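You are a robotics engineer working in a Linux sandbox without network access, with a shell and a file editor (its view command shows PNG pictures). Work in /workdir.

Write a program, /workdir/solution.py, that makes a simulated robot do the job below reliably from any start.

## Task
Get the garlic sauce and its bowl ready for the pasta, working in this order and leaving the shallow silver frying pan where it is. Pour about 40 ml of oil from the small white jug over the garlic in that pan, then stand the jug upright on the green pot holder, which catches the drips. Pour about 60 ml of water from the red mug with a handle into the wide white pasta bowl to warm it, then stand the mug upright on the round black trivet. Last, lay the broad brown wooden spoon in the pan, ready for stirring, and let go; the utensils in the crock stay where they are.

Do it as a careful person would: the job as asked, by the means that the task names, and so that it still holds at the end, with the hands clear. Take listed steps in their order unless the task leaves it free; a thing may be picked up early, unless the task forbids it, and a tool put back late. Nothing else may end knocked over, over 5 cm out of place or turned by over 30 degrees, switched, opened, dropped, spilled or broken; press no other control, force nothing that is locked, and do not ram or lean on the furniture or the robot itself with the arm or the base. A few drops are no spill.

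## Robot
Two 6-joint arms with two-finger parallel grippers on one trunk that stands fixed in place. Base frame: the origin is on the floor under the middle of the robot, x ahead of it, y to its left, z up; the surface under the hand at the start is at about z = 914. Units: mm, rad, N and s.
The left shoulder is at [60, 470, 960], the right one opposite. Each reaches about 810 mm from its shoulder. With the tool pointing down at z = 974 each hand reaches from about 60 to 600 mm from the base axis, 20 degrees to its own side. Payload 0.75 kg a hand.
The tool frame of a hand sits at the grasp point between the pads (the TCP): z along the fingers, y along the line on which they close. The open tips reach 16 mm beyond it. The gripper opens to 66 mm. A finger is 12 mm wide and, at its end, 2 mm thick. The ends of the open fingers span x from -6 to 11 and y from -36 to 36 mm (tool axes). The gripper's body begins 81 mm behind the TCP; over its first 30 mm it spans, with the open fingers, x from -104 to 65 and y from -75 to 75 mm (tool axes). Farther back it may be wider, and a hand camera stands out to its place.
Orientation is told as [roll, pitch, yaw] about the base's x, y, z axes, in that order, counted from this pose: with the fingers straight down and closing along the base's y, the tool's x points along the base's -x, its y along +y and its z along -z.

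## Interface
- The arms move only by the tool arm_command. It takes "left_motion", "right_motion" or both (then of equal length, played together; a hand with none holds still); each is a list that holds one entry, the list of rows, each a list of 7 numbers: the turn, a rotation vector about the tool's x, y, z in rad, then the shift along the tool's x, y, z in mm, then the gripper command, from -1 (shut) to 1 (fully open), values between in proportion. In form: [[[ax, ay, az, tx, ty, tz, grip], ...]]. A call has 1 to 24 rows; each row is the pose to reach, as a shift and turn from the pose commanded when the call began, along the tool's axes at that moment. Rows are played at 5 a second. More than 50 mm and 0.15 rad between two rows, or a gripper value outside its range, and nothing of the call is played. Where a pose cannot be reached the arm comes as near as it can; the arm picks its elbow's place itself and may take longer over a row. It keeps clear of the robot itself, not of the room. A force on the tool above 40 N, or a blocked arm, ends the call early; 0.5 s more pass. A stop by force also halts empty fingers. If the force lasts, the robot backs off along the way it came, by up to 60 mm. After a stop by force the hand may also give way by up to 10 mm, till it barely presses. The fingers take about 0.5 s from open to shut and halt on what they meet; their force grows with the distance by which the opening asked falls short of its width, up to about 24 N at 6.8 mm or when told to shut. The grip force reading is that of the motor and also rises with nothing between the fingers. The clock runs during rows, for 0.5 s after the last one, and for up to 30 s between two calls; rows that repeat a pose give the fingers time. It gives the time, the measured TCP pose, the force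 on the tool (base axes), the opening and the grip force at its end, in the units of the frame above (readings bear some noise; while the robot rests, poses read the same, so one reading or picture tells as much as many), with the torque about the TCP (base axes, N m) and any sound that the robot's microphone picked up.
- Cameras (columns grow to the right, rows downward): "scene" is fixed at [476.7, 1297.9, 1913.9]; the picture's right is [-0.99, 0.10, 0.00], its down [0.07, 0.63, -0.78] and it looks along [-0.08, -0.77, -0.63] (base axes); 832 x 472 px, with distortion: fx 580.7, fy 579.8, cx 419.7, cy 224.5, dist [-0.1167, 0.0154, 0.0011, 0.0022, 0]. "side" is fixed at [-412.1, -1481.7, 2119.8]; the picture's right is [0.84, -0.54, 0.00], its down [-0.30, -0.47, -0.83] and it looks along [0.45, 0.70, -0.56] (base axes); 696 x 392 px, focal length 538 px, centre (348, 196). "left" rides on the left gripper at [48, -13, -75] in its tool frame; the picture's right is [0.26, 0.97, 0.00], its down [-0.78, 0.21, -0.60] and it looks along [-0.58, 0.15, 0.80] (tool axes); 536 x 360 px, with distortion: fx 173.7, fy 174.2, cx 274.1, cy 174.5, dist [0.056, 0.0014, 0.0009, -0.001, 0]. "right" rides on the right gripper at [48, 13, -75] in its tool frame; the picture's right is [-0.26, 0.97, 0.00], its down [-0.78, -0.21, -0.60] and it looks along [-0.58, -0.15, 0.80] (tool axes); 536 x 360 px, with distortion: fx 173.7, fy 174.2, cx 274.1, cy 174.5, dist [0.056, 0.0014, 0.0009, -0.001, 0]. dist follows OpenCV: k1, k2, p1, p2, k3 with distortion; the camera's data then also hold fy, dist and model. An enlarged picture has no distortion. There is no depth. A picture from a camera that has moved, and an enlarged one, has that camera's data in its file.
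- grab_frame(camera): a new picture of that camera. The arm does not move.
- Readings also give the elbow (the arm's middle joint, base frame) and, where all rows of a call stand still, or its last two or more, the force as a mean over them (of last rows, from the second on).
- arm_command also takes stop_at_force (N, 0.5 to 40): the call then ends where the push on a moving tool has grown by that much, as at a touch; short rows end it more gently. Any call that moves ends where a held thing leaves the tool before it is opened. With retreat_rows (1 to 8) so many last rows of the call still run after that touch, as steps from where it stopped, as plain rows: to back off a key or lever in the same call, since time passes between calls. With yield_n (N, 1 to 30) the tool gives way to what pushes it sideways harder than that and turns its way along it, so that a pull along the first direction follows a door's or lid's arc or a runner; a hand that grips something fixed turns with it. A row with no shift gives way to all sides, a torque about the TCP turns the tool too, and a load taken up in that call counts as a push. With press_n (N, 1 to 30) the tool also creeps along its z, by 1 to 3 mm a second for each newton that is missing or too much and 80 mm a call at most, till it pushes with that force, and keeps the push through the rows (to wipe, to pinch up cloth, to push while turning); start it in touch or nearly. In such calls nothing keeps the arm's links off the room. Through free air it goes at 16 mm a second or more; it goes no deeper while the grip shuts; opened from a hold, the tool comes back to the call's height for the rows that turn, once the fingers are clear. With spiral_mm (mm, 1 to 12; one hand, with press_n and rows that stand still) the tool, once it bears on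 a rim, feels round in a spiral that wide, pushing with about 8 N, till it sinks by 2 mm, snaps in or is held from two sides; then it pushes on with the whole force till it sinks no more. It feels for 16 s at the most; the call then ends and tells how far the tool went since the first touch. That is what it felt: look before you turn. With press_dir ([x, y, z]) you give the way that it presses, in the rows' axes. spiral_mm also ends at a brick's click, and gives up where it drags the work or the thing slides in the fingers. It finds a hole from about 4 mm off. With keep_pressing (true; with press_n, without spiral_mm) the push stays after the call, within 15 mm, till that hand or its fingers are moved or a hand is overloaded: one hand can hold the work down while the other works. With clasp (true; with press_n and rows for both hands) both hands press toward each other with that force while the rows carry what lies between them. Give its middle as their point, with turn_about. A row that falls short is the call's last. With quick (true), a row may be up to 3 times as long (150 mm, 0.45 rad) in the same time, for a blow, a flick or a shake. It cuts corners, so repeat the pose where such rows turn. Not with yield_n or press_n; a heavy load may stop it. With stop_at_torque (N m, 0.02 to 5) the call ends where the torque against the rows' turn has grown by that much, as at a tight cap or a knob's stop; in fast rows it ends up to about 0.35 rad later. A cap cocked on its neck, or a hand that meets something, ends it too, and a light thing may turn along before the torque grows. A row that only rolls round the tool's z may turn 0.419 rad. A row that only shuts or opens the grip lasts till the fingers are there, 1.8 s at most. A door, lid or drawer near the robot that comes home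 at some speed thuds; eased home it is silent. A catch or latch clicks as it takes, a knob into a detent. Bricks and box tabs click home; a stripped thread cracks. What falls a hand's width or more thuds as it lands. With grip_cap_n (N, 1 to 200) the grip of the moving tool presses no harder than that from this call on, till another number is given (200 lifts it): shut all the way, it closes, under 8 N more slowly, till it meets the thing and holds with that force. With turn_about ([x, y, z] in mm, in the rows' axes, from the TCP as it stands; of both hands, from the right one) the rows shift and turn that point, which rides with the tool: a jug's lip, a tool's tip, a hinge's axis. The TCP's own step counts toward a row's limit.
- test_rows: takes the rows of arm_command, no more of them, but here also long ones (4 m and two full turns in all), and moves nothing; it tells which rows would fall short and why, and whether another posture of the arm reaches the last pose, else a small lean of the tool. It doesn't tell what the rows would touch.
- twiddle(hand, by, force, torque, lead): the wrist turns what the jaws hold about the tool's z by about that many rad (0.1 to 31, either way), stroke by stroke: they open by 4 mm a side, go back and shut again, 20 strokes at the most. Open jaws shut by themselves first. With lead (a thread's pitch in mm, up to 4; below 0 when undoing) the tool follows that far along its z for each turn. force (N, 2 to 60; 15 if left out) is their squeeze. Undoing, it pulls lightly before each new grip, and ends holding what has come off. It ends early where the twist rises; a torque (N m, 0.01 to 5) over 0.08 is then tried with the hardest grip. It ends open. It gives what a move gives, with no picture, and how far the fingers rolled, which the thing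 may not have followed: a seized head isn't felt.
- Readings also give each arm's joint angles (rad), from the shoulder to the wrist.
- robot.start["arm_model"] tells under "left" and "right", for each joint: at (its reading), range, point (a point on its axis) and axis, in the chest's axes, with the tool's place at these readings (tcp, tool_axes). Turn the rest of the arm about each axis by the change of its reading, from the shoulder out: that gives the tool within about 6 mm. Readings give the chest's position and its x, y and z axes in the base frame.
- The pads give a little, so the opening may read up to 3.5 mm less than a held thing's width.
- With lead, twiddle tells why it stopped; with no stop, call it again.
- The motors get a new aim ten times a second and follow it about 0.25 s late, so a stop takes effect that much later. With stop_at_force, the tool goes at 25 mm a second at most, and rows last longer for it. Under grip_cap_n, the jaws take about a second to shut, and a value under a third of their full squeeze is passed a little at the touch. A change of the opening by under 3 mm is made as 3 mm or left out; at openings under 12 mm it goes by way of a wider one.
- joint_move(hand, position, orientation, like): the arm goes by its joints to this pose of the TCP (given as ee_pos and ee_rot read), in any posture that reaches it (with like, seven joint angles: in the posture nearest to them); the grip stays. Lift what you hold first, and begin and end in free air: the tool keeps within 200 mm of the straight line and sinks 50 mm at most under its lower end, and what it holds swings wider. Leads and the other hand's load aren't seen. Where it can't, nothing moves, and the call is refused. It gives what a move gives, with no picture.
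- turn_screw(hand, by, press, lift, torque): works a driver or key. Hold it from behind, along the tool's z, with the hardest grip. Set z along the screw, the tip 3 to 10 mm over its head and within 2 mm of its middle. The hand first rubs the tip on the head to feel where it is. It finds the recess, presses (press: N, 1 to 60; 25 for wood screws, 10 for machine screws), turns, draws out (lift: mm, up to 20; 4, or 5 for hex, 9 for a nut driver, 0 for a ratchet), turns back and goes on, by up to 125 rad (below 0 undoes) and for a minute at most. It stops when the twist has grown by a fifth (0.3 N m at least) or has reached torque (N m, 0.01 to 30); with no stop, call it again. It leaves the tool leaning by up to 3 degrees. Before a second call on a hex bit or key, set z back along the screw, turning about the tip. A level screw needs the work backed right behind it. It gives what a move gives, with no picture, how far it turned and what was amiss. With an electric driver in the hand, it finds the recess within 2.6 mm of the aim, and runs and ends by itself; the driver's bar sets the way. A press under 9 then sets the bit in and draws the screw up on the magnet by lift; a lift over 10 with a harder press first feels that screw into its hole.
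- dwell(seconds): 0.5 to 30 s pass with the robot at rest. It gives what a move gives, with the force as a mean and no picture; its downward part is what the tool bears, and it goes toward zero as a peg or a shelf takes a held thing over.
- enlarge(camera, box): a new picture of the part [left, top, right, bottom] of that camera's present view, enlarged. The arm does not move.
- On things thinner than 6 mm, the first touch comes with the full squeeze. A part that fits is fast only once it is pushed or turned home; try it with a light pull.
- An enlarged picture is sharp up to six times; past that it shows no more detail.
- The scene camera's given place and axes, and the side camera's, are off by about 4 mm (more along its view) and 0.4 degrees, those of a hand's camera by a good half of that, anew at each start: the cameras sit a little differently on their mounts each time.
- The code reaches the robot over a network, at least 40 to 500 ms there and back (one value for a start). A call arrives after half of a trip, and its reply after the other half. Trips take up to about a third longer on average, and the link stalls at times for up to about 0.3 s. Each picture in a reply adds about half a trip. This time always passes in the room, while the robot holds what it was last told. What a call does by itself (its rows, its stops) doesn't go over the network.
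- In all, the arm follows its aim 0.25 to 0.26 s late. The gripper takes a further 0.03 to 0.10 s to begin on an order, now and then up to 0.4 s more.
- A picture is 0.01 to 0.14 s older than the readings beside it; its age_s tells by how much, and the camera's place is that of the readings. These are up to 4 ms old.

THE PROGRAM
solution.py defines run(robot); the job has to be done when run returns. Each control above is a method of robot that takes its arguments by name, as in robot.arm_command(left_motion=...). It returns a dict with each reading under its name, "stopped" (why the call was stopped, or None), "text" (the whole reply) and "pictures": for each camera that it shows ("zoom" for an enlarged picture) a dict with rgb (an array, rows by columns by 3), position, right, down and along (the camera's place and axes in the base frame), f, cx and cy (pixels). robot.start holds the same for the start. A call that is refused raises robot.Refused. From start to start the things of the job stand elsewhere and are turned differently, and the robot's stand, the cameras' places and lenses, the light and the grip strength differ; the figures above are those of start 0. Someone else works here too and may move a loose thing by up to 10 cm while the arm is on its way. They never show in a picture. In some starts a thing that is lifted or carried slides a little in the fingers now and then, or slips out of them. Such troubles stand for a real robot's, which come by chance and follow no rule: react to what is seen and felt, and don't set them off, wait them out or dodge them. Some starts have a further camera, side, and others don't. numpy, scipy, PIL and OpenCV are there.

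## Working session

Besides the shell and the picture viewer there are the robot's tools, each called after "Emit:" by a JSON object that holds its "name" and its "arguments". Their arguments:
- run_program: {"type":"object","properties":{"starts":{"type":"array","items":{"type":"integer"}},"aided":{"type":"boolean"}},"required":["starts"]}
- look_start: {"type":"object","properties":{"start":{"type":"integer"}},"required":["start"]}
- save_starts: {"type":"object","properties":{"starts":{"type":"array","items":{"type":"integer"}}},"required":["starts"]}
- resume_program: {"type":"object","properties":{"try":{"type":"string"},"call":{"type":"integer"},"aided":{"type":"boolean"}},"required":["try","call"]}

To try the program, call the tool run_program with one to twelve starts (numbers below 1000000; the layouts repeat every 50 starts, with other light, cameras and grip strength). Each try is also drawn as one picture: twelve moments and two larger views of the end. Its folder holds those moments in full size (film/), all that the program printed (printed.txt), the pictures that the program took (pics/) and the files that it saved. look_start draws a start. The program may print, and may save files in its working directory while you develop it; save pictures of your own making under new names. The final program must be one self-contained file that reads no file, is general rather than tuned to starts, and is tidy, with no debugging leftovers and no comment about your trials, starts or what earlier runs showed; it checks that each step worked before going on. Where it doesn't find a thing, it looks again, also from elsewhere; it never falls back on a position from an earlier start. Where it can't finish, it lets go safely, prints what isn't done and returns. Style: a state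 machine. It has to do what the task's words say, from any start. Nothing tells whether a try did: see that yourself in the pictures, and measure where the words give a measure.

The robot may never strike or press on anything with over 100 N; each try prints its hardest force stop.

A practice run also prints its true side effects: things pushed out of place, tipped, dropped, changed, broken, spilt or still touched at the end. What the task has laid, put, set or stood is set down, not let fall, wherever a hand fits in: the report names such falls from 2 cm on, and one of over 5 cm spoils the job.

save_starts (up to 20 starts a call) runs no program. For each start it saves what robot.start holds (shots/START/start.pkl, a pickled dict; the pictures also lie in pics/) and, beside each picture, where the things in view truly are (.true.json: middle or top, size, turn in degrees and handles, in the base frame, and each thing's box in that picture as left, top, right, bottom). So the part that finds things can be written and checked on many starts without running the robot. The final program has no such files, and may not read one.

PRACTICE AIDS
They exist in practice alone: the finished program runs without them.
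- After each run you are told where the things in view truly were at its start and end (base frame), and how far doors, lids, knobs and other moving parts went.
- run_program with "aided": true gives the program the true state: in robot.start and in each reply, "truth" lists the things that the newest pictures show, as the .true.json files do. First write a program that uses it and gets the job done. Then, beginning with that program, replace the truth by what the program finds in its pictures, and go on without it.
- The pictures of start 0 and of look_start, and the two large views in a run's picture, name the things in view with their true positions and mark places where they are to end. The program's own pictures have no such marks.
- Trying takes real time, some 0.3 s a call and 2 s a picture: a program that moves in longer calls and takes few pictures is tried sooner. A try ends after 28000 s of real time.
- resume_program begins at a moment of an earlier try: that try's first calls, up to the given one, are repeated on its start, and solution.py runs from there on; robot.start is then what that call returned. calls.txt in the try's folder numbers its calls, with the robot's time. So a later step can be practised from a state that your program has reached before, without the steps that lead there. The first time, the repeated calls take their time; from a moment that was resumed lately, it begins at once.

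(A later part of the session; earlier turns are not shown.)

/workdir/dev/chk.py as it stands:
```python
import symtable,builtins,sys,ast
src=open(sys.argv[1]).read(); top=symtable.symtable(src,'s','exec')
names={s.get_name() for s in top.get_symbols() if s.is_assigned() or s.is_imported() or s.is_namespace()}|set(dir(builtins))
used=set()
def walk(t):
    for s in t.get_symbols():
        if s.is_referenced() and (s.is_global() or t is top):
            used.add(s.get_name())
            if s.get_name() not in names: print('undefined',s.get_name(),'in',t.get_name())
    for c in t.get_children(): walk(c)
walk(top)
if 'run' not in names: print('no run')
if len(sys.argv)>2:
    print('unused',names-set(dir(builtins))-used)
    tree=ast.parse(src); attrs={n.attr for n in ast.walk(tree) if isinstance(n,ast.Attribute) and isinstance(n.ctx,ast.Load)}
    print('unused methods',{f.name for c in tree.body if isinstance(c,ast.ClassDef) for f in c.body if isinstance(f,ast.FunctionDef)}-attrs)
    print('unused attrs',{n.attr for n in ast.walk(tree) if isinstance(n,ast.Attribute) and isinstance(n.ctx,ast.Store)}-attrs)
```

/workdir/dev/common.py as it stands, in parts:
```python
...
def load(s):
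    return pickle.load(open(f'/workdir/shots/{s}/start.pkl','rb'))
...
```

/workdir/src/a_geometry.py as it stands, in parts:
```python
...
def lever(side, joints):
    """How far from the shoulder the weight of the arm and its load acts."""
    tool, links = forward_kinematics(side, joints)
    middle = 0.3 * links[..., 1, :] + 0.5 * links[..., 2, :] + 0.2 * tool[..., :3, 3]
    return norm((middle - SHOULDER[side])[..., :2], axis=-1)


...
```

Emit:
{"name": "resume_program", "arguments": {"try": "046_start30", "call": 220, "aided": true}}

```text
start 30: the program ran to its end; ended at 763 s after 117 calls; force stops 1, the hardest at 40 N; side effects: none; picture: runs/050_start30/film.png
truly, at the start (base frame, mm): milk jug middle [460.0, 78.0, 964.0], turned 178.0 degrees; frying pan middle [529.0, -292.0, 978.0], turned -118.0 degrees; pot holder middle [510.0, 230.0, 920.0], turned -90.0 degrees; mug middle [656.0, 61.0, 961.0], turned -80.0 degrees; pasta bowl middle [538.0, 500.0, 936.0], turned -170.0 degrees; trivet middle [710.0, 230.0, 923.0], turned -90.0 degrees; wooden spoon middle [688.0, -594.0, 943.0], turned -90.0 degrees; oven knob middle [403.0, -417.0, 838.0], turned to 0.0 degrees (shut 0.0, open 265.0); front right burner knob middle [403.0, -619.0, 838.0], turned to 0.0 degrees (shut 0.0, open 165.0); burner grate middle [572.0, -638.0, 922.0], turned -90.0 degrees; back right burner knob middle [403.0, -719.0, 838.0], turned to 0.0 degrees (shut 0.0, open 165.0); front left burner knob middle [403.0, -215.0, 838.0], turned to 0.0 degrees (shut 0.0, open 165.0); burner grate middle [572.0, -200.0, 922.0], turned -90.0 degrees
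truly, at the end (base frame, mm): milk jug middle [497.0, 279.0, 973.0], turned 119.0 degrees; frying pan middle [529.0, -292.0, 978.0], turned -118.0 degrees; pot holder middle [510.0, 230.0, 920.0], turned -90.0 degrees; mug middle [559.0, 62.0, 961.0], turned -72.0 degrees; pasta bowl middle [538.0, 500.0, 936.0], turned -170.0 degrees; trivet middle [710.0, 230.0, 923.0], turned -90.0 degrees; wooden spoon middle [688.0, -594.0, 943.0], turned -90.0 degrees
truly, parts that move: oven knob turns from 0 (shut) to 265 (open) degrees: 0 at the start, 0 to 0 on the way, 0 at the end; front right burner knob turns from 0 (shut) to 165 (open) degrees: 0 at the start, 0 to 0 on the way, 0 at the end; back right burner knob turns from 0 (shut) to 165 (open) degrees: 0 at the start, 0 to 0 on the way, 0 at the end; front left burner knob turns from 0 (shut) to 165 (open) degrees: 0 at the start, 0 to 0 on the way, 0 at the end; back left burner knob turns from 0 (shut) to 165 (open) degrees: 0 at the start, 0 to 0 on the way, 0 at the end; top drawer slides from 0 (shut) to 575 (open) mm: 0 at the start, 0 to 0 on the way, 0 at the end
PLAN: no way was found for the mug
PLAN: no way was found for the mug
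PLAN: no way was found for the mug
PLAN: no way was found for the mug
PLAN: no way was found for the mug
PLAN: no way was found for the mug
PLAN: no way was found for the mug
PLAN: no way was found for the mug
PLAN: no way was found for the mug
PLAN: no way was found for the mug
Not done: about 62 ml of water are missing in the bowl.
Not done: the mug is not known to rest on the trivet.
Not done: the spoon is not known to rest on the pan.
```

```bash
cd /workdir/dev; export OMP_NUM_THREADS=1; grep -v -e 'plan .* inf None' -e ' gauge ' -e 'look ' ../runs/050_start30/notes.txt | sed -n '/STATE PLAN mug/,$p' | cut -c1-4,10-120 | sed -n 5,32p;  python3 - <<'E'
from lib import *
M=pickle.load(open('/workdir/runs/050_start30/moves.pkl','rb'))
for k,m in enumerate(M):
    if 22<k<32 or m['read']['stopped']:
        q=np.delete(m['read']['left_joint angles'],2); t=[t for t in m['truth'] if t['name']=='mug']
        print(k+1,q[1:3],'lever %.0f'%lever('left',q),m['read']['left_ee_pos'],[(x['centre'],x['tilt']) for x in t],m['read']['stopped'])
E
```

```text
 17 plan -0.5 1 16.272  left az  153 lean 0.90 sight 9.0 place [ 95.   0. 833.] 
 17 STATE APPROACH mug 
 19 STATE TAKE mug 
 24 miss [ 0.09 -0.44 -0.08 -0.51 -1.57 -1.45] [2.7, -1.0, -2.4] 
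 25 miss [-0.14 -0.23  0.45 -1.7  -0.25  1.37] [-23.0, 13.6, -1.2] 
 26 gap 8.4 
 26 in hand support 0.36 [-0.56 -2.04 -4.56] tip [-27.17  21.16  87.55] tilt 1.8 gap 8.4 #19
 30 STATE SURVEY mug 
 32 moved? pan 0.655 [0.34 0.31] [0.67 0.81] 
 32 moved? bowl 1.177 [0.62 0.56] [-0.6  1.9] 
 32 moved? trivet 0.734 [0.27 0.45] [-1.17  1.33] 
 32 moved? pot holder 0.39 [0.19 0.2 ] [ 0.38 -1.97] 
 32 moved? mug 0.253 [0.26 0.25] [21.26 -8.8 ] 
 32 examine mug [559.8   72.05 914.  ] 0.507 [560.73  75.75 914.73] -71.078 
 32 moved? jug 0.792 [0.37 0.39] [-3.67 -4.67] 
 32 STATE PLAN mug 
 32 plan 0 0 5.306  left az  -79 lean 0.60 sight 0.0 lip -180 head   60 spot [547. 515. 978.] rise 20 pull   0 plac
 32 plan 1 1 14.932  left az  -79 lean 0.60 sight 0.0 lip -180 head   60 spot [547. 515. 978.] rise 20 pull   0 pla
 32 STATE APPROACH mug 
 34 STATE TAKE mug 
 38 miss [-0.07 -0.28 -0.01  1.7  -0.45  0.22] [6.6, -6.4, 5.8] 
 42 miss [ 0.24  0.51  0.71  1.19  1.15 -1.53] [-18.9, 14.8, -4.4] 
 43 gap 8.2 
 43 in hand support 0.43 [1.54 1.04 6.83] tip [ 11.5  -34.14  76.41] tilt 1.9 gap 8.2 #27
 45 in hand support 0.41 [ -1.56 -10.06  -4.27] tip [ 12.08 -34.98  81.1 ] tilt 8.4 gap 6.5 #28
 45 STATE PLAN mug 
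 45 STATE RECOVER mug 
 45 in hand support 0.40 [-0.02  0.09 -0.15] tip [ 12.18 -35.    80.94] tilt 8.3 gap 6.5 #29
24 [0.46 1.2 ] lever 425 [602.7, 134.1, 1056.1] [([656.0, 61.0, 961.0], 0)] None
25 [0.73 0.89] lever 485 [661.0, 114.7, 1008.5] [([656.0, 61.0, 961.0], 0)] None
26 [0.73 0.87] lever 486 [661.3, 114.0, 1009.1] [([652.0, 63.0, 963.0], 2)] None
27 [0.53 1.23] lever 439 [606.2, 116.0, 1013.5] [([611.0, 63.0, 967.0], 9)] None
28 [0.39 1.45] lever 401 [553.1, 114.3, 1012.8] [([558.0, 61.0, 967.0], 9)] None
29 [0.39 1.46] lever 400 [549.8, 111.0, 1013.2] [([566.0, 59.0, 961.0], 0)] None
30 [0.07 1.68] lever 315 [465.2, 142.3, 1080.9] [([566.0, 59.0, 961.0], 0)] None
31 [-0.24  1.69] lever 216 [404.2, 650.7, 1136.7] [([566.0, 59.0, 961.0], 0)] None
32 [-0.58  1.7 ] lever 86 [75.8, 688.0, 1185.7] [([566.0, 59.0, 961.0], 0)] None
53 [0.83 0.39] lever 474 [522.7, 61.5, 1035.9] [([557.0, 66.0, 994.0], 3)] stopped in row 2 (left hand): the force on the tool passed its limit at 40 N (the readings are from after the stop); the commanded pose is now the measured one
```

```bash
cd /workdir; ls; wc -l src/*; cat dev/mk.sh; cat dev/hook.py; cat dev/e22.py dev/none.py
```

```text
dev
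pics
runs
shots
solution.py
src
src_029
src_038
src_040
src_045
start0
viz
   177 src/a_geometry.py
   210 src/b_pictures.py
   217 src/c_shapes.py
   180 src/d_search.py
   244 src/e_arm.py
   299 src/f_plan.py
   124 src/g_kitchen.py
   255 src/h_cook.py
   274 src/i_program.py
  1980 total
#!/bin/sh
cd /workdir; cat src/[a-y]_*.py dev/hook.py dev/$1 > solution.py; python3 dev/chk.py solution.py

# ---- development hook
import pickle as _pk, time as _time
np.set_printoptions(precision=2,suppress=True,linewidth=170)
LOG=[]; STATE={'tag':'','truth':None,'arms':{}}
_pic0=Link.picture; _move0=Link.move
def _pic(self,camera,box=None):
    reply = self.robot.grab_frame(camera=camera) if box is None else self.robot.enlarge(camera=camera, box=box)
    d=dict(reply["pictures"][camera if box is None else "zoom"]); p=Picture(d)
    d['rgb']=cv2.imencode('.png',d['rgb'])[1]
    LOG.append(dict(tag=STATE['tag'],camera=camera,zoom=box is not None,pic=d,truth=reply.get('truth'),read={k:v for k,v in self.readings.items() if k not in('pictures','truth','text')},errors={s:a.errors.copy() for s,a in STATE['arms'].items()},mount={s:a.mount for s,a in STATE['arms'].items()}))
    p.index=len(LOG)-1
    return p
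Link.picture=_pic
_init0=Arm.__init__
def _init(self,link,side): _init0(self,link,side); STATE['arms'][side]=self
Arm.__init__=_init
def dump(): _pk.dump(LOG,open('log.pkl','wb'))
def truth_of(link): 
    return {t['name']:t for t in link.robot.dwell(seconds=.5)['truth']}
def axis_of(t,off):
    a=np.radians(t['yaw']); return pose(spin(Z,a),[*(np.array(t['centre'][:2])-off*np.array([np.cos(a),np.sin(a)])),t['foot_top_z'][0]])

NOTES=[]
_NF=open('notes.txt','w',buffering=1)
def note(*a,picture=None,shape=None,frame=None,**kw):
    print('%3d %4.0f'%(len(MOVES),_time.process_time()),*[np.round(x,3) if isinstance(x,float) else x for x in a],'' if picture is None else '#%d'%picture.index,file=_NF)
    if picture is not None: LOG[picture.index].update(pose=picture.pose.copy(),shape=getattr(shape,'name',None),frame=frame,note=a[0],**kw)
MOVES=[]
def _move(self,control,**arguments):
    r=_move0(self,control,**arguments)
    MOVES.append(dict(control=control,args=arguments,tag=STATE['tag'],npic=len(LOG),read={k:v for k,v in self.readings.items() if k not in('pictures','truth','text')},truth=self.readings.get('truth'),load={s:a.load and (a.load[0].name,a.load[1]) for s,a in STATE['arms'].items()},before={s:a.command for s,a in STATE['arms'].items()}))
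    return r
Link.move=_move
def dump(): _pk.dump(LOG,open('log.pkl','wb')); _pk.dump(MOVES,open('moves.pkl','wb'))
def describe(p):
    if p is None: return None
    G=p.grasp; v=p.planner.thing; txt='%5s '%p.planner.arm.side
    if v is SPOON: return txt+'axis %s cam %.0f place %s yaw %.0f'%(G[:3,2],apply(G,p.planner.arm.mount[:3,3])[0],p.place[:3,3],np.degrees(bearing(p.place[:3,0])))
    txt+='az %4.0f lean %.2f sight %.1f'%(np.degrees(bearing(G[:3,3])),np.arccos(-G[2,2]),lips_for(v,G,p.planner.arm.mount[:3,3])[1].min(initial=9))
    if p.pour: txt+=' lip %4.0f head %4.0f spot %s rise %.0f pull %3.0f'%(np.degrees(wrap(p.pour.lip-bearing(G[:3,3]))),np.degrees(p.pour.heading),p.pour.spot.round(),p.pour.rise,norm(p.pour.pull))
    return txt+' place %s'%p.place[:3,3].round()
run2=run
def run(robot):
    try: run2(robot)
    except Exception:
        import traceback; traceback.print_exc(limit=-2,file=__import__('sys').stdout)
    dump()
def run2(robot):
    robot.start['pictures']={}
    for c in ('left','right','scene','side'):
        try: robot.start['pictures'].update(robot.grab_frame(camera=c)['pictures'])
        except robot.Refused: pass
    p=Program(robot); p.jobs[0].dose.poured=99; p.run()
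```

```bash
cd /workdir; cat src/a_geometry.py src/b_pictures.py src/c_shapes.py
```

```text
"""Oil over the garlic, water into the pasta bowl, wooden spoon into the pan.

Lengths are in mm, angles in rad, volumes in ml. A pose is a 4 x 4 matrix in the base frame.
"""
from collections import Counter, namedtuple
from contextlib import suppress
from copy import copy
from dataclasses import dataclass
from enum import Enum, auto
from functools import cache, cached_property
from itertools import groupby, product

import cv2
import numpy as np
from scipy.interpolate import CubicSpline, PchipInterpolator
from scipy.optimize import least_squares
from scipy.spatial.transform import Rotation

COUNTER, PLATE = 914.0, 833.0    # heights of the worktop and of the plate between the arms
X, Y, Z = np.eye(3)
inv = np.linalg.inv
norm = np.linalg.norm


class Trouble(Exception):
    """A step did not work and has to be done again."""


# ---------------------------------------------------------------- geometry

def rot(vector):
    vector = np.asarray(vector, float)
    return Rotation.from_rotvec(vector.reshape(-1, 3)).as_matrix().reshape(vector.shape + (3,))


def rotvec(matrix):
    return Rotation.from_matrix(matrix).as_rotvec()


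def pose(rotation=np.eye(3), position=(0, 0, 0)):
    rotation, position = np.asarray(rotation), np.asarray(position)
    result = np.zeros(np.broadcast_shapes(rotation.shape[:-2], position.shape[:-1]) + (4, 4))
    result[..., :3, :3], result[..., :3, 3], result[..., 3, 3] = rotation, position, 1
    return result


def spin(axis, angle):
    return rot(np.multiply.outer(angle, axis))


def apply(frame, points):
    return np.asarray(points, float) @ np.swapaxes(frame[..., :3, :3], -1, -2) + (
        frame[..., None, :3, 3] if frame.ndim > 2 else frame[:3, 3])


def shifted(frame, step):
    return pose(frame[..., :3, :3], frame[..., :3, 3] + step)


def turned(frame, vector, pivot):
    rotation = rot(vector)
    return pose(rotation @ frame[:3, :3], pivot + rotation @ (frame[:3, 3] - pivot))


def difference(a, b):
    """The turn and the shift, in base axes, that lead from pose a to pose b."""
    return np.r_[rotvec(b[:3, :3] @ a[:3, :3].T), b[:3, 3] - a[:3, 3]]


def nudged(frame, twist):
    return pose(rot(twist[:3]) @ frame[:3, :3], frame[:3, 3] + twist[3:])


def between(a, b, mm, rad):
    """Evenly spaced poses after a, up to b."""
    twist = difference(a, b)
    count = int(max(norm(twist[:3]) / rad, norm(twist[3:]) / mm)) + 1
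    steps = np.outer(np.arange(1, count + 1) / count, twist)
    return pose(rot(steps[:, :3]) @ a[:3, :3], a[:3, 3] + steps[:, 3:])


def unit(vectors):
    return vectors / (norm(vectors, axis=-1, keepdims=True) + 1e-12)


def wrap(angle):
    return (angle + np.pi) % (2 * np.pi) - np.pi


def bearing(vector):
    return np.arctan2(vector[..., 1], vector[..., 0])


def polar(radius, angle, height=0.0):
    return np.stack(np.broadcast_arrays(radius * np.cos(angle), radius * np.sin(angle), height), -1)


def ramp(value, zero, one):
    return np.clip((value - zero) / (one - zero), 0, 1)


def around(count):
    return np.linspace(-np.pi, np.pi, count, endpoint=False)


def apart(a, b):
    """The level distance between two poses."""
    return norm((a - b)[..., :2, 3], axis=-1)


def tilt_of(frame):
    return np.arccos(np.clip(frame[2, 2], -1, 1))


def upright(frame, height=None):
    return pose(spin(Z, bearing(frame[:3, 0])), frame[:3, 3] if height is None else [*frame[:2, 3], height])


# ---------------------------------------------------------------- kinematics

SHOULDER = {"left": np.array([60.0, 470.0, 960.0]), "right": np.array([60.0, -470.0, 960.0])}
MIRROR = {"left": -1, "right": 1}
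UPPER_ARM, FOREARM, HAND_LENGTH, ELBOW_BEND = 305.9, 300.0, 199.7, 0.196
JOINT_MIN = np.array([-3.054, -1.815, 0.035, -3.054, -1.8326, -3.054])
JOINT_MAX = np.array([3.054, 1.2217, 3.107, 3.054, 2.199, 3.054])
LONGEST_LEVER = 462    # beyond it the shoulder can hold a vessel, but not raise it
DOWN = np.diag([-1.0, 1.0, -1.0])


def inverse_kinematics(side, tools, offsets):
    """The joint readings for each tool pose, elbow up and wrist bent forward, and how many rad they have to spare."""
    reach = tools[..., :3, 3] - HAND_LENGTH * tools[..., :3, 2] - SHOULDER[side]
    distance = norm(reach, axis=-1)
    cosine = (distance ** 2 - UPPER_ARM ** 2 - FOREARM ** 2) / (2 * UPPER_ARM * FOREARM)
    elbow, waist, mirror = np.arccos(np.clip(cosine, -1, 1)), bearing(reach), MIRROR[side]
    lift = np.arccos(reach[..., 2] / distance) - np.arctan2(FOREARM * np.sin(elbow), UPPER_ARM + FOREARM * np.cos(elbow))
    wrist = np.swapaxes(spin(Z, waist) @ spin(Y, lift + elbow), -1, -2) @ tools[..., :3, :3]
    bend = np.arccos(np.clip(wrist[..., 2, 2], -1, 1))
    joints = np.stack([mirror * waist, lift - ELBOW_BEND, elbow + ELBOW_BEND, mirror * bearing(wrist[..., :2, 2]), bend,
                       mirror * np.arctan2(wrist[..., 2, 1], -wrist[..., 2, 0])], -1) - offsets
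    slack = np.minimum(joints - JOINT_MIN, JOINT_MAX - joints).min(-1)
    stretch = np.where(cosine < 1, elbow - offsets[2], 1 - cosine)
    return joints, np.minimum(slack, np.minimum(stretch - 0.1, bend - 0.1))


def forward_kinematics(side, joints):
    """The tool pose, and the places of shoulder, elbow and wrist."""
    q, mirror = np.moveaxis(joints, -1, 0), MIRROR[side]
    waist = spin(Z, mirror * q[0])
    forearm = waist @ spin(Y, q[1] + q[2])
    hand = forearm @ spin(Z, mirror * q[3]) @ spin(Y, q[4]) @ spin(Z, mirror * q[5])
    elbow = SHOULDER[side] + UPPER_ARM * (waist @ spin(Y, q[1] + ELBOW_BEND))[..., 2]
    wrist = elbow + FOREARM * forearm[..., 2]
    return pose(hand, wrist + HAND_LENGTH * hand[..., 2]), np.stack(np.broadcast_arrays(SHOULDER[side], elbow, wrist), -2)


def lever(side, joints):
    """How far from the shoulder the weight of the arm and its load acts."""
    tool, links = forward_kinematics(side, joints)
    middle = 0.3 * links[..., 1, :] + 0.5 * links[..., 2, :] + 0.2 * tool[..., :3, 3]
    return norm((middle - SHOULDER[side])[..., :2], axis=-1)


# Sections of a finger, with a margin: z, half its width, and the distances of its inner and outer face from the pad.
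FINGER = np.array([(-72, 28, 7, 34), (-56, 26, 5.5, 34), (-44, 27.5, 5, 34), (-36, 23.5, 4.5, 25), (16, 9.5, -0.5, 9)])


def behind_fingers(points, eye, gap):
    """Which points the fingers cover for the hand's camera; all in tool axes."""
    depths = np.arange(-72, 16.1, 2)
    width, inner, outer = (np.interp(depths, FINGER[:, 0], sizes) for sizes in FINGER.T[1:])
    rays = (points - eye)[..., None, :]
    share = (depths - eye[2]) / np.maximum(rays[..., 2], 1e-3)
    x, y = abs(eye[0] + share * rays[..., 0]), abs(eye[1] + share * rays[..., 1]) - gap / 2
    return ((share < 1.05) & (x < width) & (y > inner) & (y < outer)).any(-1)


# ---------------------------------------------------------------- pictures

ANY, RED = 0, 1    # kinds of edge: any change of colour, or red on the inner side
Outline = namedtuple("Outline", "points tangents outward kinds")
Fit = namedtuple("Fit", "pose support")


def joined(outlines):
    return Outline(*(np.concatenate(parts) for parts in zip(*outlines)))


def outline_of(points, tangents, outward, kind=ANY, keep=None):
    parts = (points, unit(tangents), np.broadcast_to(outward, points.shape), np.full(len(points), kind))
    return Outline(*(part if keep is None else part[keep] for part in parts))


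def moved(outline, frame):
    rotation = frame[:3, :3].T
    return Outline(apply(frame, outline.points), outline.tangents @ rotation, outline.outward @ rotation, outline.kinds)


class Picture:
    """A picture with its camera model.

    `hidden` tells which points the robot's own body covers, and `closer` takes an enlarged picture around some points.
    """
    DIRECTIONS = 16

    def __init__(self, data):
        self.rgb = np.asarray(data["rgb"], np.uint8)
        self.size = np.array(self.rgb.shape[1::-1])
        self.focal = np.array([data["f"], data.get("fy") or data["f"]], float)
        self.centre = np.array([data["cx"], data["cy"]], float)
        self.distortion = np.array(data["dist"] if data.get("dist") is not None else np.zeros(5), float)
        self.pose = pose(np.column_stack([data["right"], data["down"], data["along"]]), data["position"])
        self.hidden = lambda points: np.zeros(points.shape[:-1], bool)
        self.closer, self._edge_maps = None, {}

    @property
    def eye(self):
        return self.pose[:3, 3]

    def project(self, points):
        local = (points - self.eye) @ self.pose[:3, :3]
        x, y = np.moveaxis(np.clip(local[..., :2] / np.maximum(local[..., 2:], 1.0), -2, 2), -1, 0)
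        k1, k2, p1, p2, k3 = self.distortion
        square = x * x + y * y
        gain = 1 + square * (k1 + square * (k2 + square * k3))
        return self.centre + self.focal * np.stack([x * gain + 2 * p1 * x * y + p2 * (square + 2 * x * x),
                                                    y * gain + 2 * p2 * x * y + p1 * (square + 2 * y * y)], -1)

    def shows(self, points):
        pixels = self.project(points)
        return ((pixels > 3) & (pixels < self.size - 4)).all(-1) & ~self.hidden(points)

    def cover(self, clouds):
        """Hide all that lies behind the hull of one of these clouds of points."""
        mask = np.zeros(self.size[::-1], np.uint8)
        for cloud in clouds:
            cv2.fillConvexPoly(mask, cv2.convexHull(self.project(cloud).astype(np.int32)), 1)
        self.hidden = lambda points: self.lookup(mask, self.project(points)) > 0

    def lookup(self, image, pixels):
        index = np.clip(np.round(pixels).astype(int), 0, self.size - 1)
        return image[index[..., 1], index[..., 0]]

    def sample(self, image, pixels):
        pixels = pixels.astype(np.float32)
        return cv2.remap(image, pixels[..., 0], pixels[..., 1], cv2.INTER_LINEAR, borderMode=cv2.BORDER_REPLICATE)

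    @cached_property
    def colour(self):
        """Log brightness, redness and yellowness: their steps hardly depend on the light."""
        logs = np.log(cv2.GaussianBlur(self.rgb.astype(np.float32), (0, 0), 0.8 if self.distortion.any() else 1.2) + 12)
        return np.dstack([logs.mean(2), 2.5 * (logs[..., 0] - logs[..., 1]), 2.5 * (logs[..., 1] - logs[..., 2])])

    def edge_map(self, slack):
        """Strength (0 to 1) of the edges within `slack` pixels, by kind and direction."""
        if not self._edge_maps:
            across, down = (cv2.Sobel(self.colour, cv2.CV_32F, k, 1 - k) / 8 for k in (1, 0))
            half = self.DIRECTIONS // 2
            slopes = [across * np.float32(np.cos(a)) + down * np.float32(np.sin(a)) for a in around(self.DIRECTIONS)[:half]]
            sizes = [cv2.sqrt(cv2.transform(s * s, np.ones((1, 3), np.float32))) for s in slopes]
            plain = [(sizes[k] - 2 * sizes[k - half // 2]) / (sizes[k] + 0.03) for k in range(half)]
            red = [(sign * slopes[k][..., 1] - 2 * abs(slopes[k - half // 2][..., 1])) / (abs(slopes[k][..., 1]) + 0.1)
                   for sign in (-1, 1) for k in range(half)]
            self._edge_maps[0] = (255 * np.clip(plain + plain + red, 0, 1)).astype(np.uint8)
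        if slack not in self._edge_maps:
            kernel = cv2.getStructuringElement(cv2.MORPH_ELLIPSE, (slack // 2 * 2 + 1,) * 2)
            self._edge_maps[slack] = np.array([cv2.GaussianBlur(cv2.dilate(layer, kernel), (0, 0), slack / 2)
                                               for layer in self._edge_maps[0]])
        return self._edge_maps[slack]

    def normals(self, outline):
        """Where an outline lies in the picture, and its outward normals there."""
        pixels = self.project(outline.points)
        along = unit(self.project(outline.points + 0.3 * outline.tangents) - pixels)
        normals = along[:, ::-1] * [1, -1]
        outward = self.project(outline.points + 0.3 * outline.outward) - pixels
        return pixels, normals * np.where((normals * outward).sum(1) < 0, -1, 1)[:, None]

    def edge_strength(self, pixels, normals, kinds, slack):
        direction = np.round((bearing(normals) + np.pi) / (2 * np.pi) * self.DIRECTIONS).astype(int) % self.DIRECTIONS
        index = np.clip(np.round(pixels).astype(int), 0, self.size - 1)
        return self.edge_map(slack)[kinds * self.DIRECTIONS + direction, index[..., 1], index[..., 0]] / 255

    def nearest_edges(self, pixels, normals, kinds, span):
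        """The offset along each normal to the best edge within `span` pixels, and its weight."""
        offsets = np.arange(-span - 0.5, span + 0.6, 0.5)
        slopes = 2 * np.gradient(self.sample(self.colour, pixels[:, None] + normals[:, None] * offsets[:, None]), axis=1)
        strength = np.where(kinds[:, None] == RED, np.maximum(-slopes[..., 1], 0) / 2, norm(slopes, axis=2))
        rows = np.arange(len(pixels))
        best = np.clip((strength * np.exp(-0.7 * (offsets / span) ** 2)).argmax(1), 1, len(offsets) - 2)
        before, peak, after = (strength[rows, best + k] for k in (-1, 0, 1))
        refinement = np.clip((before - after) / (2 * (before - 2 * peak + after) - 1e-9), -1, 1)
        return offsets[best] + refinement / 2, np.minimum(peak / 0.04, 1) * (peak >= np.maximum(before, after))


def visible_outline(picture, shape, frame):
    outline = moved(shape.outline(apply(inv(frame), picture.eye)), frame)
    shown = picture.shows(outline.points)
    return Outline(*(part[shown] for part in outline))


def linearised(picture, shape, frame, modes):
    """A shape's edges in a picture, and how they move with each mode: a turn about its middle, with a shift."""
    outline = visible_outline(picture, shape, frame)
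    if len(outline.points) < 20:
        return None
    pixels, normals = picture.normals(outline)
    motions = [np.cross(mode[:3], outline.points - apply(frame, shape.middle)) + mode[3:] for mode in modes]
    slopes = np.stack([(picture.project(outline.points + 1e-3 * m) - pixels) / 1e-3 for m in motions], -1)
    return pixels, normals, outline.kinds, slopes


def fit_shape(picture, shape, guess, modes):
    """Lay a shape's outline onto a picture. Each row of `modes` is a way in which the guess may be off, at a usual size."""
    amounts, random = np.zeros(len(modes)), np.random.default_rng(0)

    def placed():
        twist = amounts @ modes
        return shifted(turned(guess, twist[:3], apply(guess, shape.middle)), twist[3:])

    for slack in (16, 8, 4, 2):
        edges = linearised(picture, shape, placed(), modes)
        if edges is None:
            return Fit(guess, 0.0)
        pixels, normals, kinds, slopes = edges
        leverage = norm(slopes, axis=1).mean(0)
        if slack > 2 and leverage.max() < slack * (1.5 if slack > 8 else 1):
            continue
        width = np.minimum(1, 2.5 * slack / leverage) if amounts.any() else 1
        trials = np.vstack([0 * amounts, random.normal(size=(2500, len(modes))) * width])
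        for _ in range(5):
            strength = picture.edge_strength(pixels + np.einsum("nij,kj->kni", slopes, trials), normals, kinds, slack)
< truncated lines 333-342 >
..., 0 * amounts
        for _ in range(6):
            trust = weights / (1 + ((offsets - slopes @ step) / (0.35 * span)) ** 2) ** 2
            step = np.linalg.solve((slopes.T * trust) @ slopes + 4 * np.eye(len(modes)), (slopes.T * trust) @ offsets - 4 * amounts)
        amounts = amounts + step
    return Fit(placed(), picture.edge_strength(pixels + normals * (slopes @ step)[:, None], normals, kinds, 1).mean())


def straight_lines(picture):
    """The straight edges in a picture: the rays to their ends, in camera axes, and their lengths."""
    grid = np.stack(np.meshgrid(*(np.arange(0, n, 0.5) for n in picture.size)), -1)

    def rays(pixels):
        return np.insert((pixels - picture.centre) / picture.focal, 2, 1, axis=-1)

    grey = (255 * (picture.rgb.mean(2) / 255) ** 0.6).astype(np.uint8)
    straightened = picture.sample(grey, picture.project(apply(picture.pose, 2000 * rays(grid))))
    found = cv2.createLineSegmentDetector(cv2.LSD_REFINE_STD, 0.6, 0.7, 1.0).detect(straightened)[0]
    ends = np.zeros((0, 2, 2)) if found is None else found.reshape(-1, 2, 2) / 2
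    lengths = norm(ends[:, 0] - ends[:, 1], axis=1)
    keep = (lengths > 10) & picture.shows(apply(picture.pose, 2000 * rays(ends.mean(1))))
    return unit(rays(ends[keep])), lengths[keep]


def line_errors(lines, orientations):
    """For each camera orientation, the angle by which each line misses the nearest of the room's three directions."""
    normals, middles = (unit(v) @ np.swapaxes(orientations, -1, -2) for v in (np.cross(lines[:, 0], lines[:, 1]), lines.sum(1)))
    errors = normals / np.sqrt(np.maximum(1 - middles ** 2, 0.04))
    return np.take_along_axis(errors, abs(errors).argmin(-1)[..., None], -1)[..., 0]


def line_spread(lengths):
    return np.hypot(0.006, 1.2 / lengths ** 1.5)


def fixed_camera_turn(picture):
    """The small turn that makes the room's edges run along its three directions."""
    lines, lengths = straight_lines(picture)

    def residuals(scaled):
        misses = 2 * line_errors(lines, rot(0.007 * scaled) @ picture.pose[:3, :3]) / line_spread(lengths)
        return np.r_[0.7 * misses / np.sqrt(1 + misses ** 2 / 2), scaled]

    return 0.007 * least_squares(residuals, np.zeros(3)).x


# ---------------------------------------------------------------- shapes

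def tube(line, eye, half_width, half_depth):
    """Both sides of a thin bar along a line, as seen from the eye; its width lies along y."""
    tangents = np.gradient(line, axis=0)
    side = unit(np.cross(tangents, line - eye))
    reach = np.hypot(half_width * side[:, 1], half_depth * norm(side[:, ::2], axis=1))[:, None]
    return np.vstack([line + reach * side, line - reach * side]), np.vstack([tangents] * 2), np.vstack([side, -side])


class Vessel:
    """A round vessel. Its origin is the middle of its foot, and its handle points along x.

    `looks` rates its colours from 0 to 1, `wet` the step in colour from its liquid up to its wall.
    `marks` are the heights on the wall at which the liquid's edge is read. A pinch that leans along the rim by more
    than `most_lean` is too loose for pouring.
    """
    yaws, stands_out, opening, gaps, least_support = np.zeros(1), False, 33, (2.5, 12), 0.3

    def __init__(self, name, profile, wall, floor, spout, handle, section, most_lean, marks, kind, wet, looks):
        heights, radii = np.transpose(profile)
        self.name, self.wall, self.floor, self.spout, self.section, self.kind = name, wall, floor, spout, section, kind
        self.height, self.reach, self.profile = heights[-1], radii.max(), PchipInterpolator(heights, radii)
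        self.middle, self.most_lean, self.marks, self.wet, self.looks = 0.6 * self.height * Z, most_lean, marks, wet, looks
        self.hull = np.vstack([polar(radius, around(8), height) for radius, height in ((45, 0), (80, 60), (50, self.height))])
        bend = PchipInterpolator(np.linspace(0, 1, len(handle)), handle)(np.linspace(0, 1, 30))
        self.handle = np.insert(bend, 1, 0, axis=1)
        rings = [polar(self.profile(height) - 6, around(10), height) for height in (6, 35, 65, self.height - 6)]
        self.skin = np.vstack(rings + [self.handle[8:24:5]])

    @cached_property
    def plain(self):
        """The same vessel without handle and spout: it looks alike however it is turned."""
        plain = copy(self)
        plain.handle, plain.spout = [], 0.0
        return plain

    def radius(self, height, angle):
        height = np.clip(height, 0, self.height)
        flare = np.clip((height - self.height + 21) / 21, 0, 1) ** 1.5
        return self.profile(height) + self.spout * flare * np.exp(-(wrap(angle - np.pi) / 0.345) ** 2)

    def rim(self, angle):
        return polar(self.radius(self.height, angle) - self.wall / 2, angle, self.height - self.wall / 2)

    def patch(self, eye):
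        heights = np.repeat([25, 40, 55, 70], 5)
        return polar(self.profile(heights), bearing(eye) + np.tile(np.linspace(-0.8, 0.8, 5), 4), heights)

    def inner_wall(self, height, angle):
        return polar(self.radius(height, angle) - self.wall, angle, height)

    def open_to(self, points, eye):
        """Which points of the inner wall the eye sees through the mouth."""
        flat = points.reshape(-1, 3)
        facing = (unit(flat * [1, 1, 0]) * unit(flat - eye)).sum(1) > 0.1
        return (facing & ~(self.depth_inside(flat, eye)[:, 2:] < self.wall + 1).any(1)).reshape(points.shape[:-1])

    @cached_property
    def cells(self):
        """The middles of the 2 mm cubes that make up the inside."""
        axes = np.arange(-39, 40, 2.0), np.arange(-39, 40, 2.0), np.arange(self.floor + 1, self.height, 2.0)
        cells = np.stack(np.meshgrid(*axes), -1).reshape(-1, 3)
        return cells[norm(cells[:, :2], axis=1) < self.radius(cells[:, 2], bearing(cells)) - self.wall]

    def volumes(self, up, levels):
        """The volumes under these levels when this direction, in the vessel's axes, points up."""
        heights = np.sort(self.cells @ up)
        return 0.008 * np.searchsorted(heights, np.add.outer(levels, np.linspace(-0.95, 0.95, 20))).mean(-1)

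    def capacity(self, lip, tilt):
        """What stays inside at this tilt toward the lip: all that lies under the lowest crest on the way out."""
        up = polar(-np.sin(tilt), lip, np.cos(tilt))
        wall = self.inner_wall(np.linspace(0.6, 0.99, 40)[:, None] * self.height, around(120))
        return self.volumes(up, (wall @ up).max(0).min())

    def tilt_for(self, lip, volume, height):
        """The tilt toward the lip at which so much liquid reaches this height on the wall."""
        tilts = np.linspace(0, 1.5, 31)
        volumes = [self.volumes(up, self.inner_wall(height, lip) @ up) for up in polar(-np.sin(tilts), lip, np.cos(tilts))]
        return np.interp(-volume, -np.array(volumes), tilts)

    def depth_inside(self, points, eye):
        """How deep the lines of sight from these points to the eye run inside the vessel's outer skin."""
        way = points[:, None] + unit(eye - points)[:, None] * np.linspace(2, 100, 34)[:, None]
        depth = self.radius(way[..., 2], bearing(way)) - norm(way[..., :2], axis=-1)
        return np.where((way[..., 2] > 0) & (way[..., 2] < self.height - self.wall / 2), depth, np.nan)

    def outline(self, eye):
        facing, distance = bearing(eye), norm(eye[:2])
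        sides = []
        heights = np.linspace(4, self.height - 5, 400)
        radii = self.profile(heights)
        cosine = (radii - self.profile(heights, 1) * (heights - eye[2])) / distance
        for sign in (1, -1):
            angles = facing + sign * np.arccos(np.clip(cosine, -1, 1))
            line = polar(radii, angles, heights)
            tangents, round_there = np.gradient(line, axis=0), self.radius(heights, angles) < radii + 0.3
            spaced = np.diff(np.cumsum(norm(tangents, axis=1)) // 3.3, prepend=-1) > 0
            sides.append(outline_of(line, tangents, polar(1, angles), self.kind, (abs(cosine) < 1) & round_there & spaced))
        angles = facing + np.linspace(-1.3, 1.3, 24)
        sides.append(outline_of(polar(self.profile(1.5), angles, 1.5), polar(1, angles + np.pi / 2), polar(1, angles), self.kind))
        if len(self.handle):
            sides.append(outline_of(*tube(self.handle, eye, *self.section), self.kind))
        body = joined(sides)
        clear = ~(self.depth_inside(body.points, eye) > 0.7).any(1)
        angles = around(96)
        line, tangents = self.rim(angles), self.rim(angles + 0.01) - self.rim(angles - 0.01)
        side = unit(np.cross(tangents, eye - line))
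        nearness = (polar(1, angles) * unit(eye - line)).sum(1)
        outer = outline_of(line + side * self.wall / 2, tangents, side, self.kind, nearness < 0.1)
        if self.kind == RED:
            inner = outline_of(polar(self.reach - 1.35, angles, self.height - 1.25), tangents, -side, RED)
        else:
            inner = outline_of(line - side * self.wall / 2, tangents, -side, ANY, nearness > -0.05)
        return joined([Outline(*(part[clear] for part in body)), outer, inner])


class Dish:
    """A round, flat thing whose origin lies on the counter; things rest on it at the height `floor`.

    `looks` rates the colours of its patch (radius, height) from 0 to 1. A stream may be aimed `aims` off its middle,
    and the lip is held `lead` beyond the aim, since a thin stream runs back under it.
    """
    yaws, stands_out = np.zeros(1), True

    def __init__(self, name, radius, height, patch, floor, looks, aims=(), lead=0):
        self.name, self.reach, self.height, self.floor, self.looks = name, radius, height, floor, looks
        self.middle, self.aims, self.lead = height * Z, aims, lead
        self.plain, self.spots = self, polar(patch[0] * np.sqrt(np.linspace(0.02, 1, 30)), 2.4 * np.arange(30), patch[1])

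    def patch(self, eye):
        return self.spots

    def outline(self, eye):
        angles = around(90)
        return outline_of(polar(self.reach, angles, self.height), polar(1, angles + np.pi / 2), polar(1, angles))


class Mat(Dish):
    """A square mat with round corners."""
    yaws = around(12) / 4

    def outline(self, eye):
        sides = [(polar(1, angle), polar(1, angle + np.pi / 2)) for angle in around(4)]
        steps = np.linspace(-0.6, 0.6, 16)[:, None]
        return joined([outline_of(self.reach * (out + steps * along) + self.middle, along + 0 * steps, out) for out, along in sides])


class Utensil:
    """A flat utensil with rounded edges. Its origin is its middle, and its blade points along x.

    `hold` is the pose at which it is pinched: near to where it balances, with x along the two edges there.
    `looks` rates the colours of its blade from 0 to 1.
    """
    middle, blade, rounding, opening, gaps, least_support = np.zeros(3), 110 * X, 2.5, 66, (3, 64), 0.37

    def __init__(self, name, corners, hold, looks):
        self.name, self.hold, self.looks = name, hold, looks
        corners = np.insert(corners + corners[:1], 2, 0, axis=1)
        lengths = np.r_[0, np.cumsum(norm(np.diff(corners, axis=0), axis=1))]
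        curve, stations = CubicSpline(lengths, corners, bc_type="periodic"), np.arange(0, lengths[-1], 4)
        self.hull, self.tangents = curve(stations), unit(curve(stations, 1))
        self.outward = np.cross(self.tangents, Z)
        self.skin = np.vstack([self.grown(-7), apply(hold, list(product([0], (-31, 31), (-8, 8))))])    # with the fingertips

    def grown(self, width):
        return (self.hull + width * self.outward)[::6]

    def outline(self, eye):
        side = unit(np.cross(self.tangents, eye - self.hull))
        side *= np.sign((side * self.outward).sum(1))[:, None]
        return outline_of(self.hull + self.rounding * (side - self.outward), self.tangents, side)


class Fingertips:
    """The ends of the open fingers, in tool axes."""
    middle = np.zeros(3)

    @staticmethod
    def outline(eye):
        edges, steps = [], np.linspace(1.5, 8, 10)[:, None]
        for side in (1, -1):
            corner = np.array([9.3, 33 * side, 16])
            for along, outward in ((-X, -side * Y), (unit(side * Y - 0.23 * X), X)):
                edges.append(outline_of(corner + steps * along, along + 0 * steps, outward))
        return joined(edges)


JUG = Vessel("jug", [(0, 27.7), (4, 29.1), (12, 31.6), (22, 34.7), (32, 37.4), (42, 37.1), (54, 34.7), (66, 32.0),
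                     (78, 29.65), (88, 30.05), (100.2, 30.9)], wall=2.9, floor=4.0, spout=8.3,
             handle=[(34.3, 83.1), (38.5, 85.7), (46.1, 87.4), (55.3, 85.9), (63.7, 80.8), (69.5, 72.8), (71.2, 63.7),
                     (68.6, 54.6), (63.3, 45.6), (56.3, 37.5), (48.2, 31.2), (41, 28.9)], section=(6.7, 4.5),
             most_lean=0.3, marks=(55, 70, 84), kind=ANY, wet=lambda light, red, yellow: 0.5 + 0.5 * ramp(light - yellow / 2, 0, 0.1),
             looks=lambda light, red, yellow: ramp(light, -1.0, -0.5) * ramp(yellow, 0.15, -0.05) * ramp(abs(red + 0.12), 0.5, 0.25))
MUG = Vessel("mug", [(0, 36.3), (3, 37.6), (8, 37.8), (30, 38.3), (60, 38.9), (88, 39.4), (95.5, 39.8)],
             wall=3.4, floor=5.0, spout=0.0,
             handle=[(45, 77.5), (51.6, 80.5), (59.1, 78.5), (66.4, 71.8), (71.4, 59.5), (69.5, 46.5), (61.9, 34.6),
                     (52, 27.2), (42, 23.2)], section=(6.9, 4.5),
             most_lean=0.6, marks=(42, 52, 62), kind=RED, wet=lambda light, red, yellow: 0.3 + 0.7 * ramp(red, 0, 0.04),
             looks=lambda light, red, yellow: ramp(red, 0.8, 1.8))
SPOON = Utensil("spoon", [(-152.5, -0.5), (-145.4, -8.4), (-127, -11.3), (-85.6, -10.8), (-39.5, -9.8), (-2.7, -10.5), (13.3, -13.1),
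                          (27.1, -20.8), (48, -31.6), (75.7, -38.9), (103.2, -41.2), (128.5, -35.8), (145.3, -24.4), (151.7, -10.7),
                          (151.8, 7.9), (147, 23.8), (133.2, 30.5), (107.8, 28.6), (75.8, 21.8), (48.1, 16), (24.9, 12),
                          (-2.7, 10.7), (-48.7, 10.6), (-94.8, 11.1), (-131.6, 11.3), (-145.3, 8.5)],
                hold=pose(spin(Z, -0.08), (61, -8.5, 0)),
                looks=lambda light, red, yellow: ramp(red, 0.25, 0.55) * ramp(yellow, 0.45, 0.85) * ramp(light, -0.9, -0.5))
PAN = Dish("pan", radius=133, height=63, patch=(75, 26), floor=26, aims=(0, 25, 48, 68),
           looks=lambda light, red, yellow: (0.4 + 0.6 * ramp(yellow, 0.1, 0.6)) * ramp(red, -1.2, -0.7))
BOWL = Dish("bowl", radius=115.5, height=44, patch=(100, 38), floor=8, aims=(0, 20), lead=20,
            looks=lambda light, red, yellow: ramp(light, 0.0, 0.3) * ramp(yellow, 0.0, -0.25))
TRIVET = Dish("trivet", radius=90, height=14.5, patch=(80, 16), floor=18,
              looks=lambda light, red, yellow: (ramp(light, 0.0, -0.3) * ramp(light, -1.6, -1.2)
                                                * ramp(np.hypot(red, yellow + 0.1), 0.6, 0.3)))
HOLDER = Mat("pot holder", radius=92, height=6, patch=(75, 12), floor=12, looks=lambda light, red, yellow: ramp(red, -0.4, -0.9))
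```

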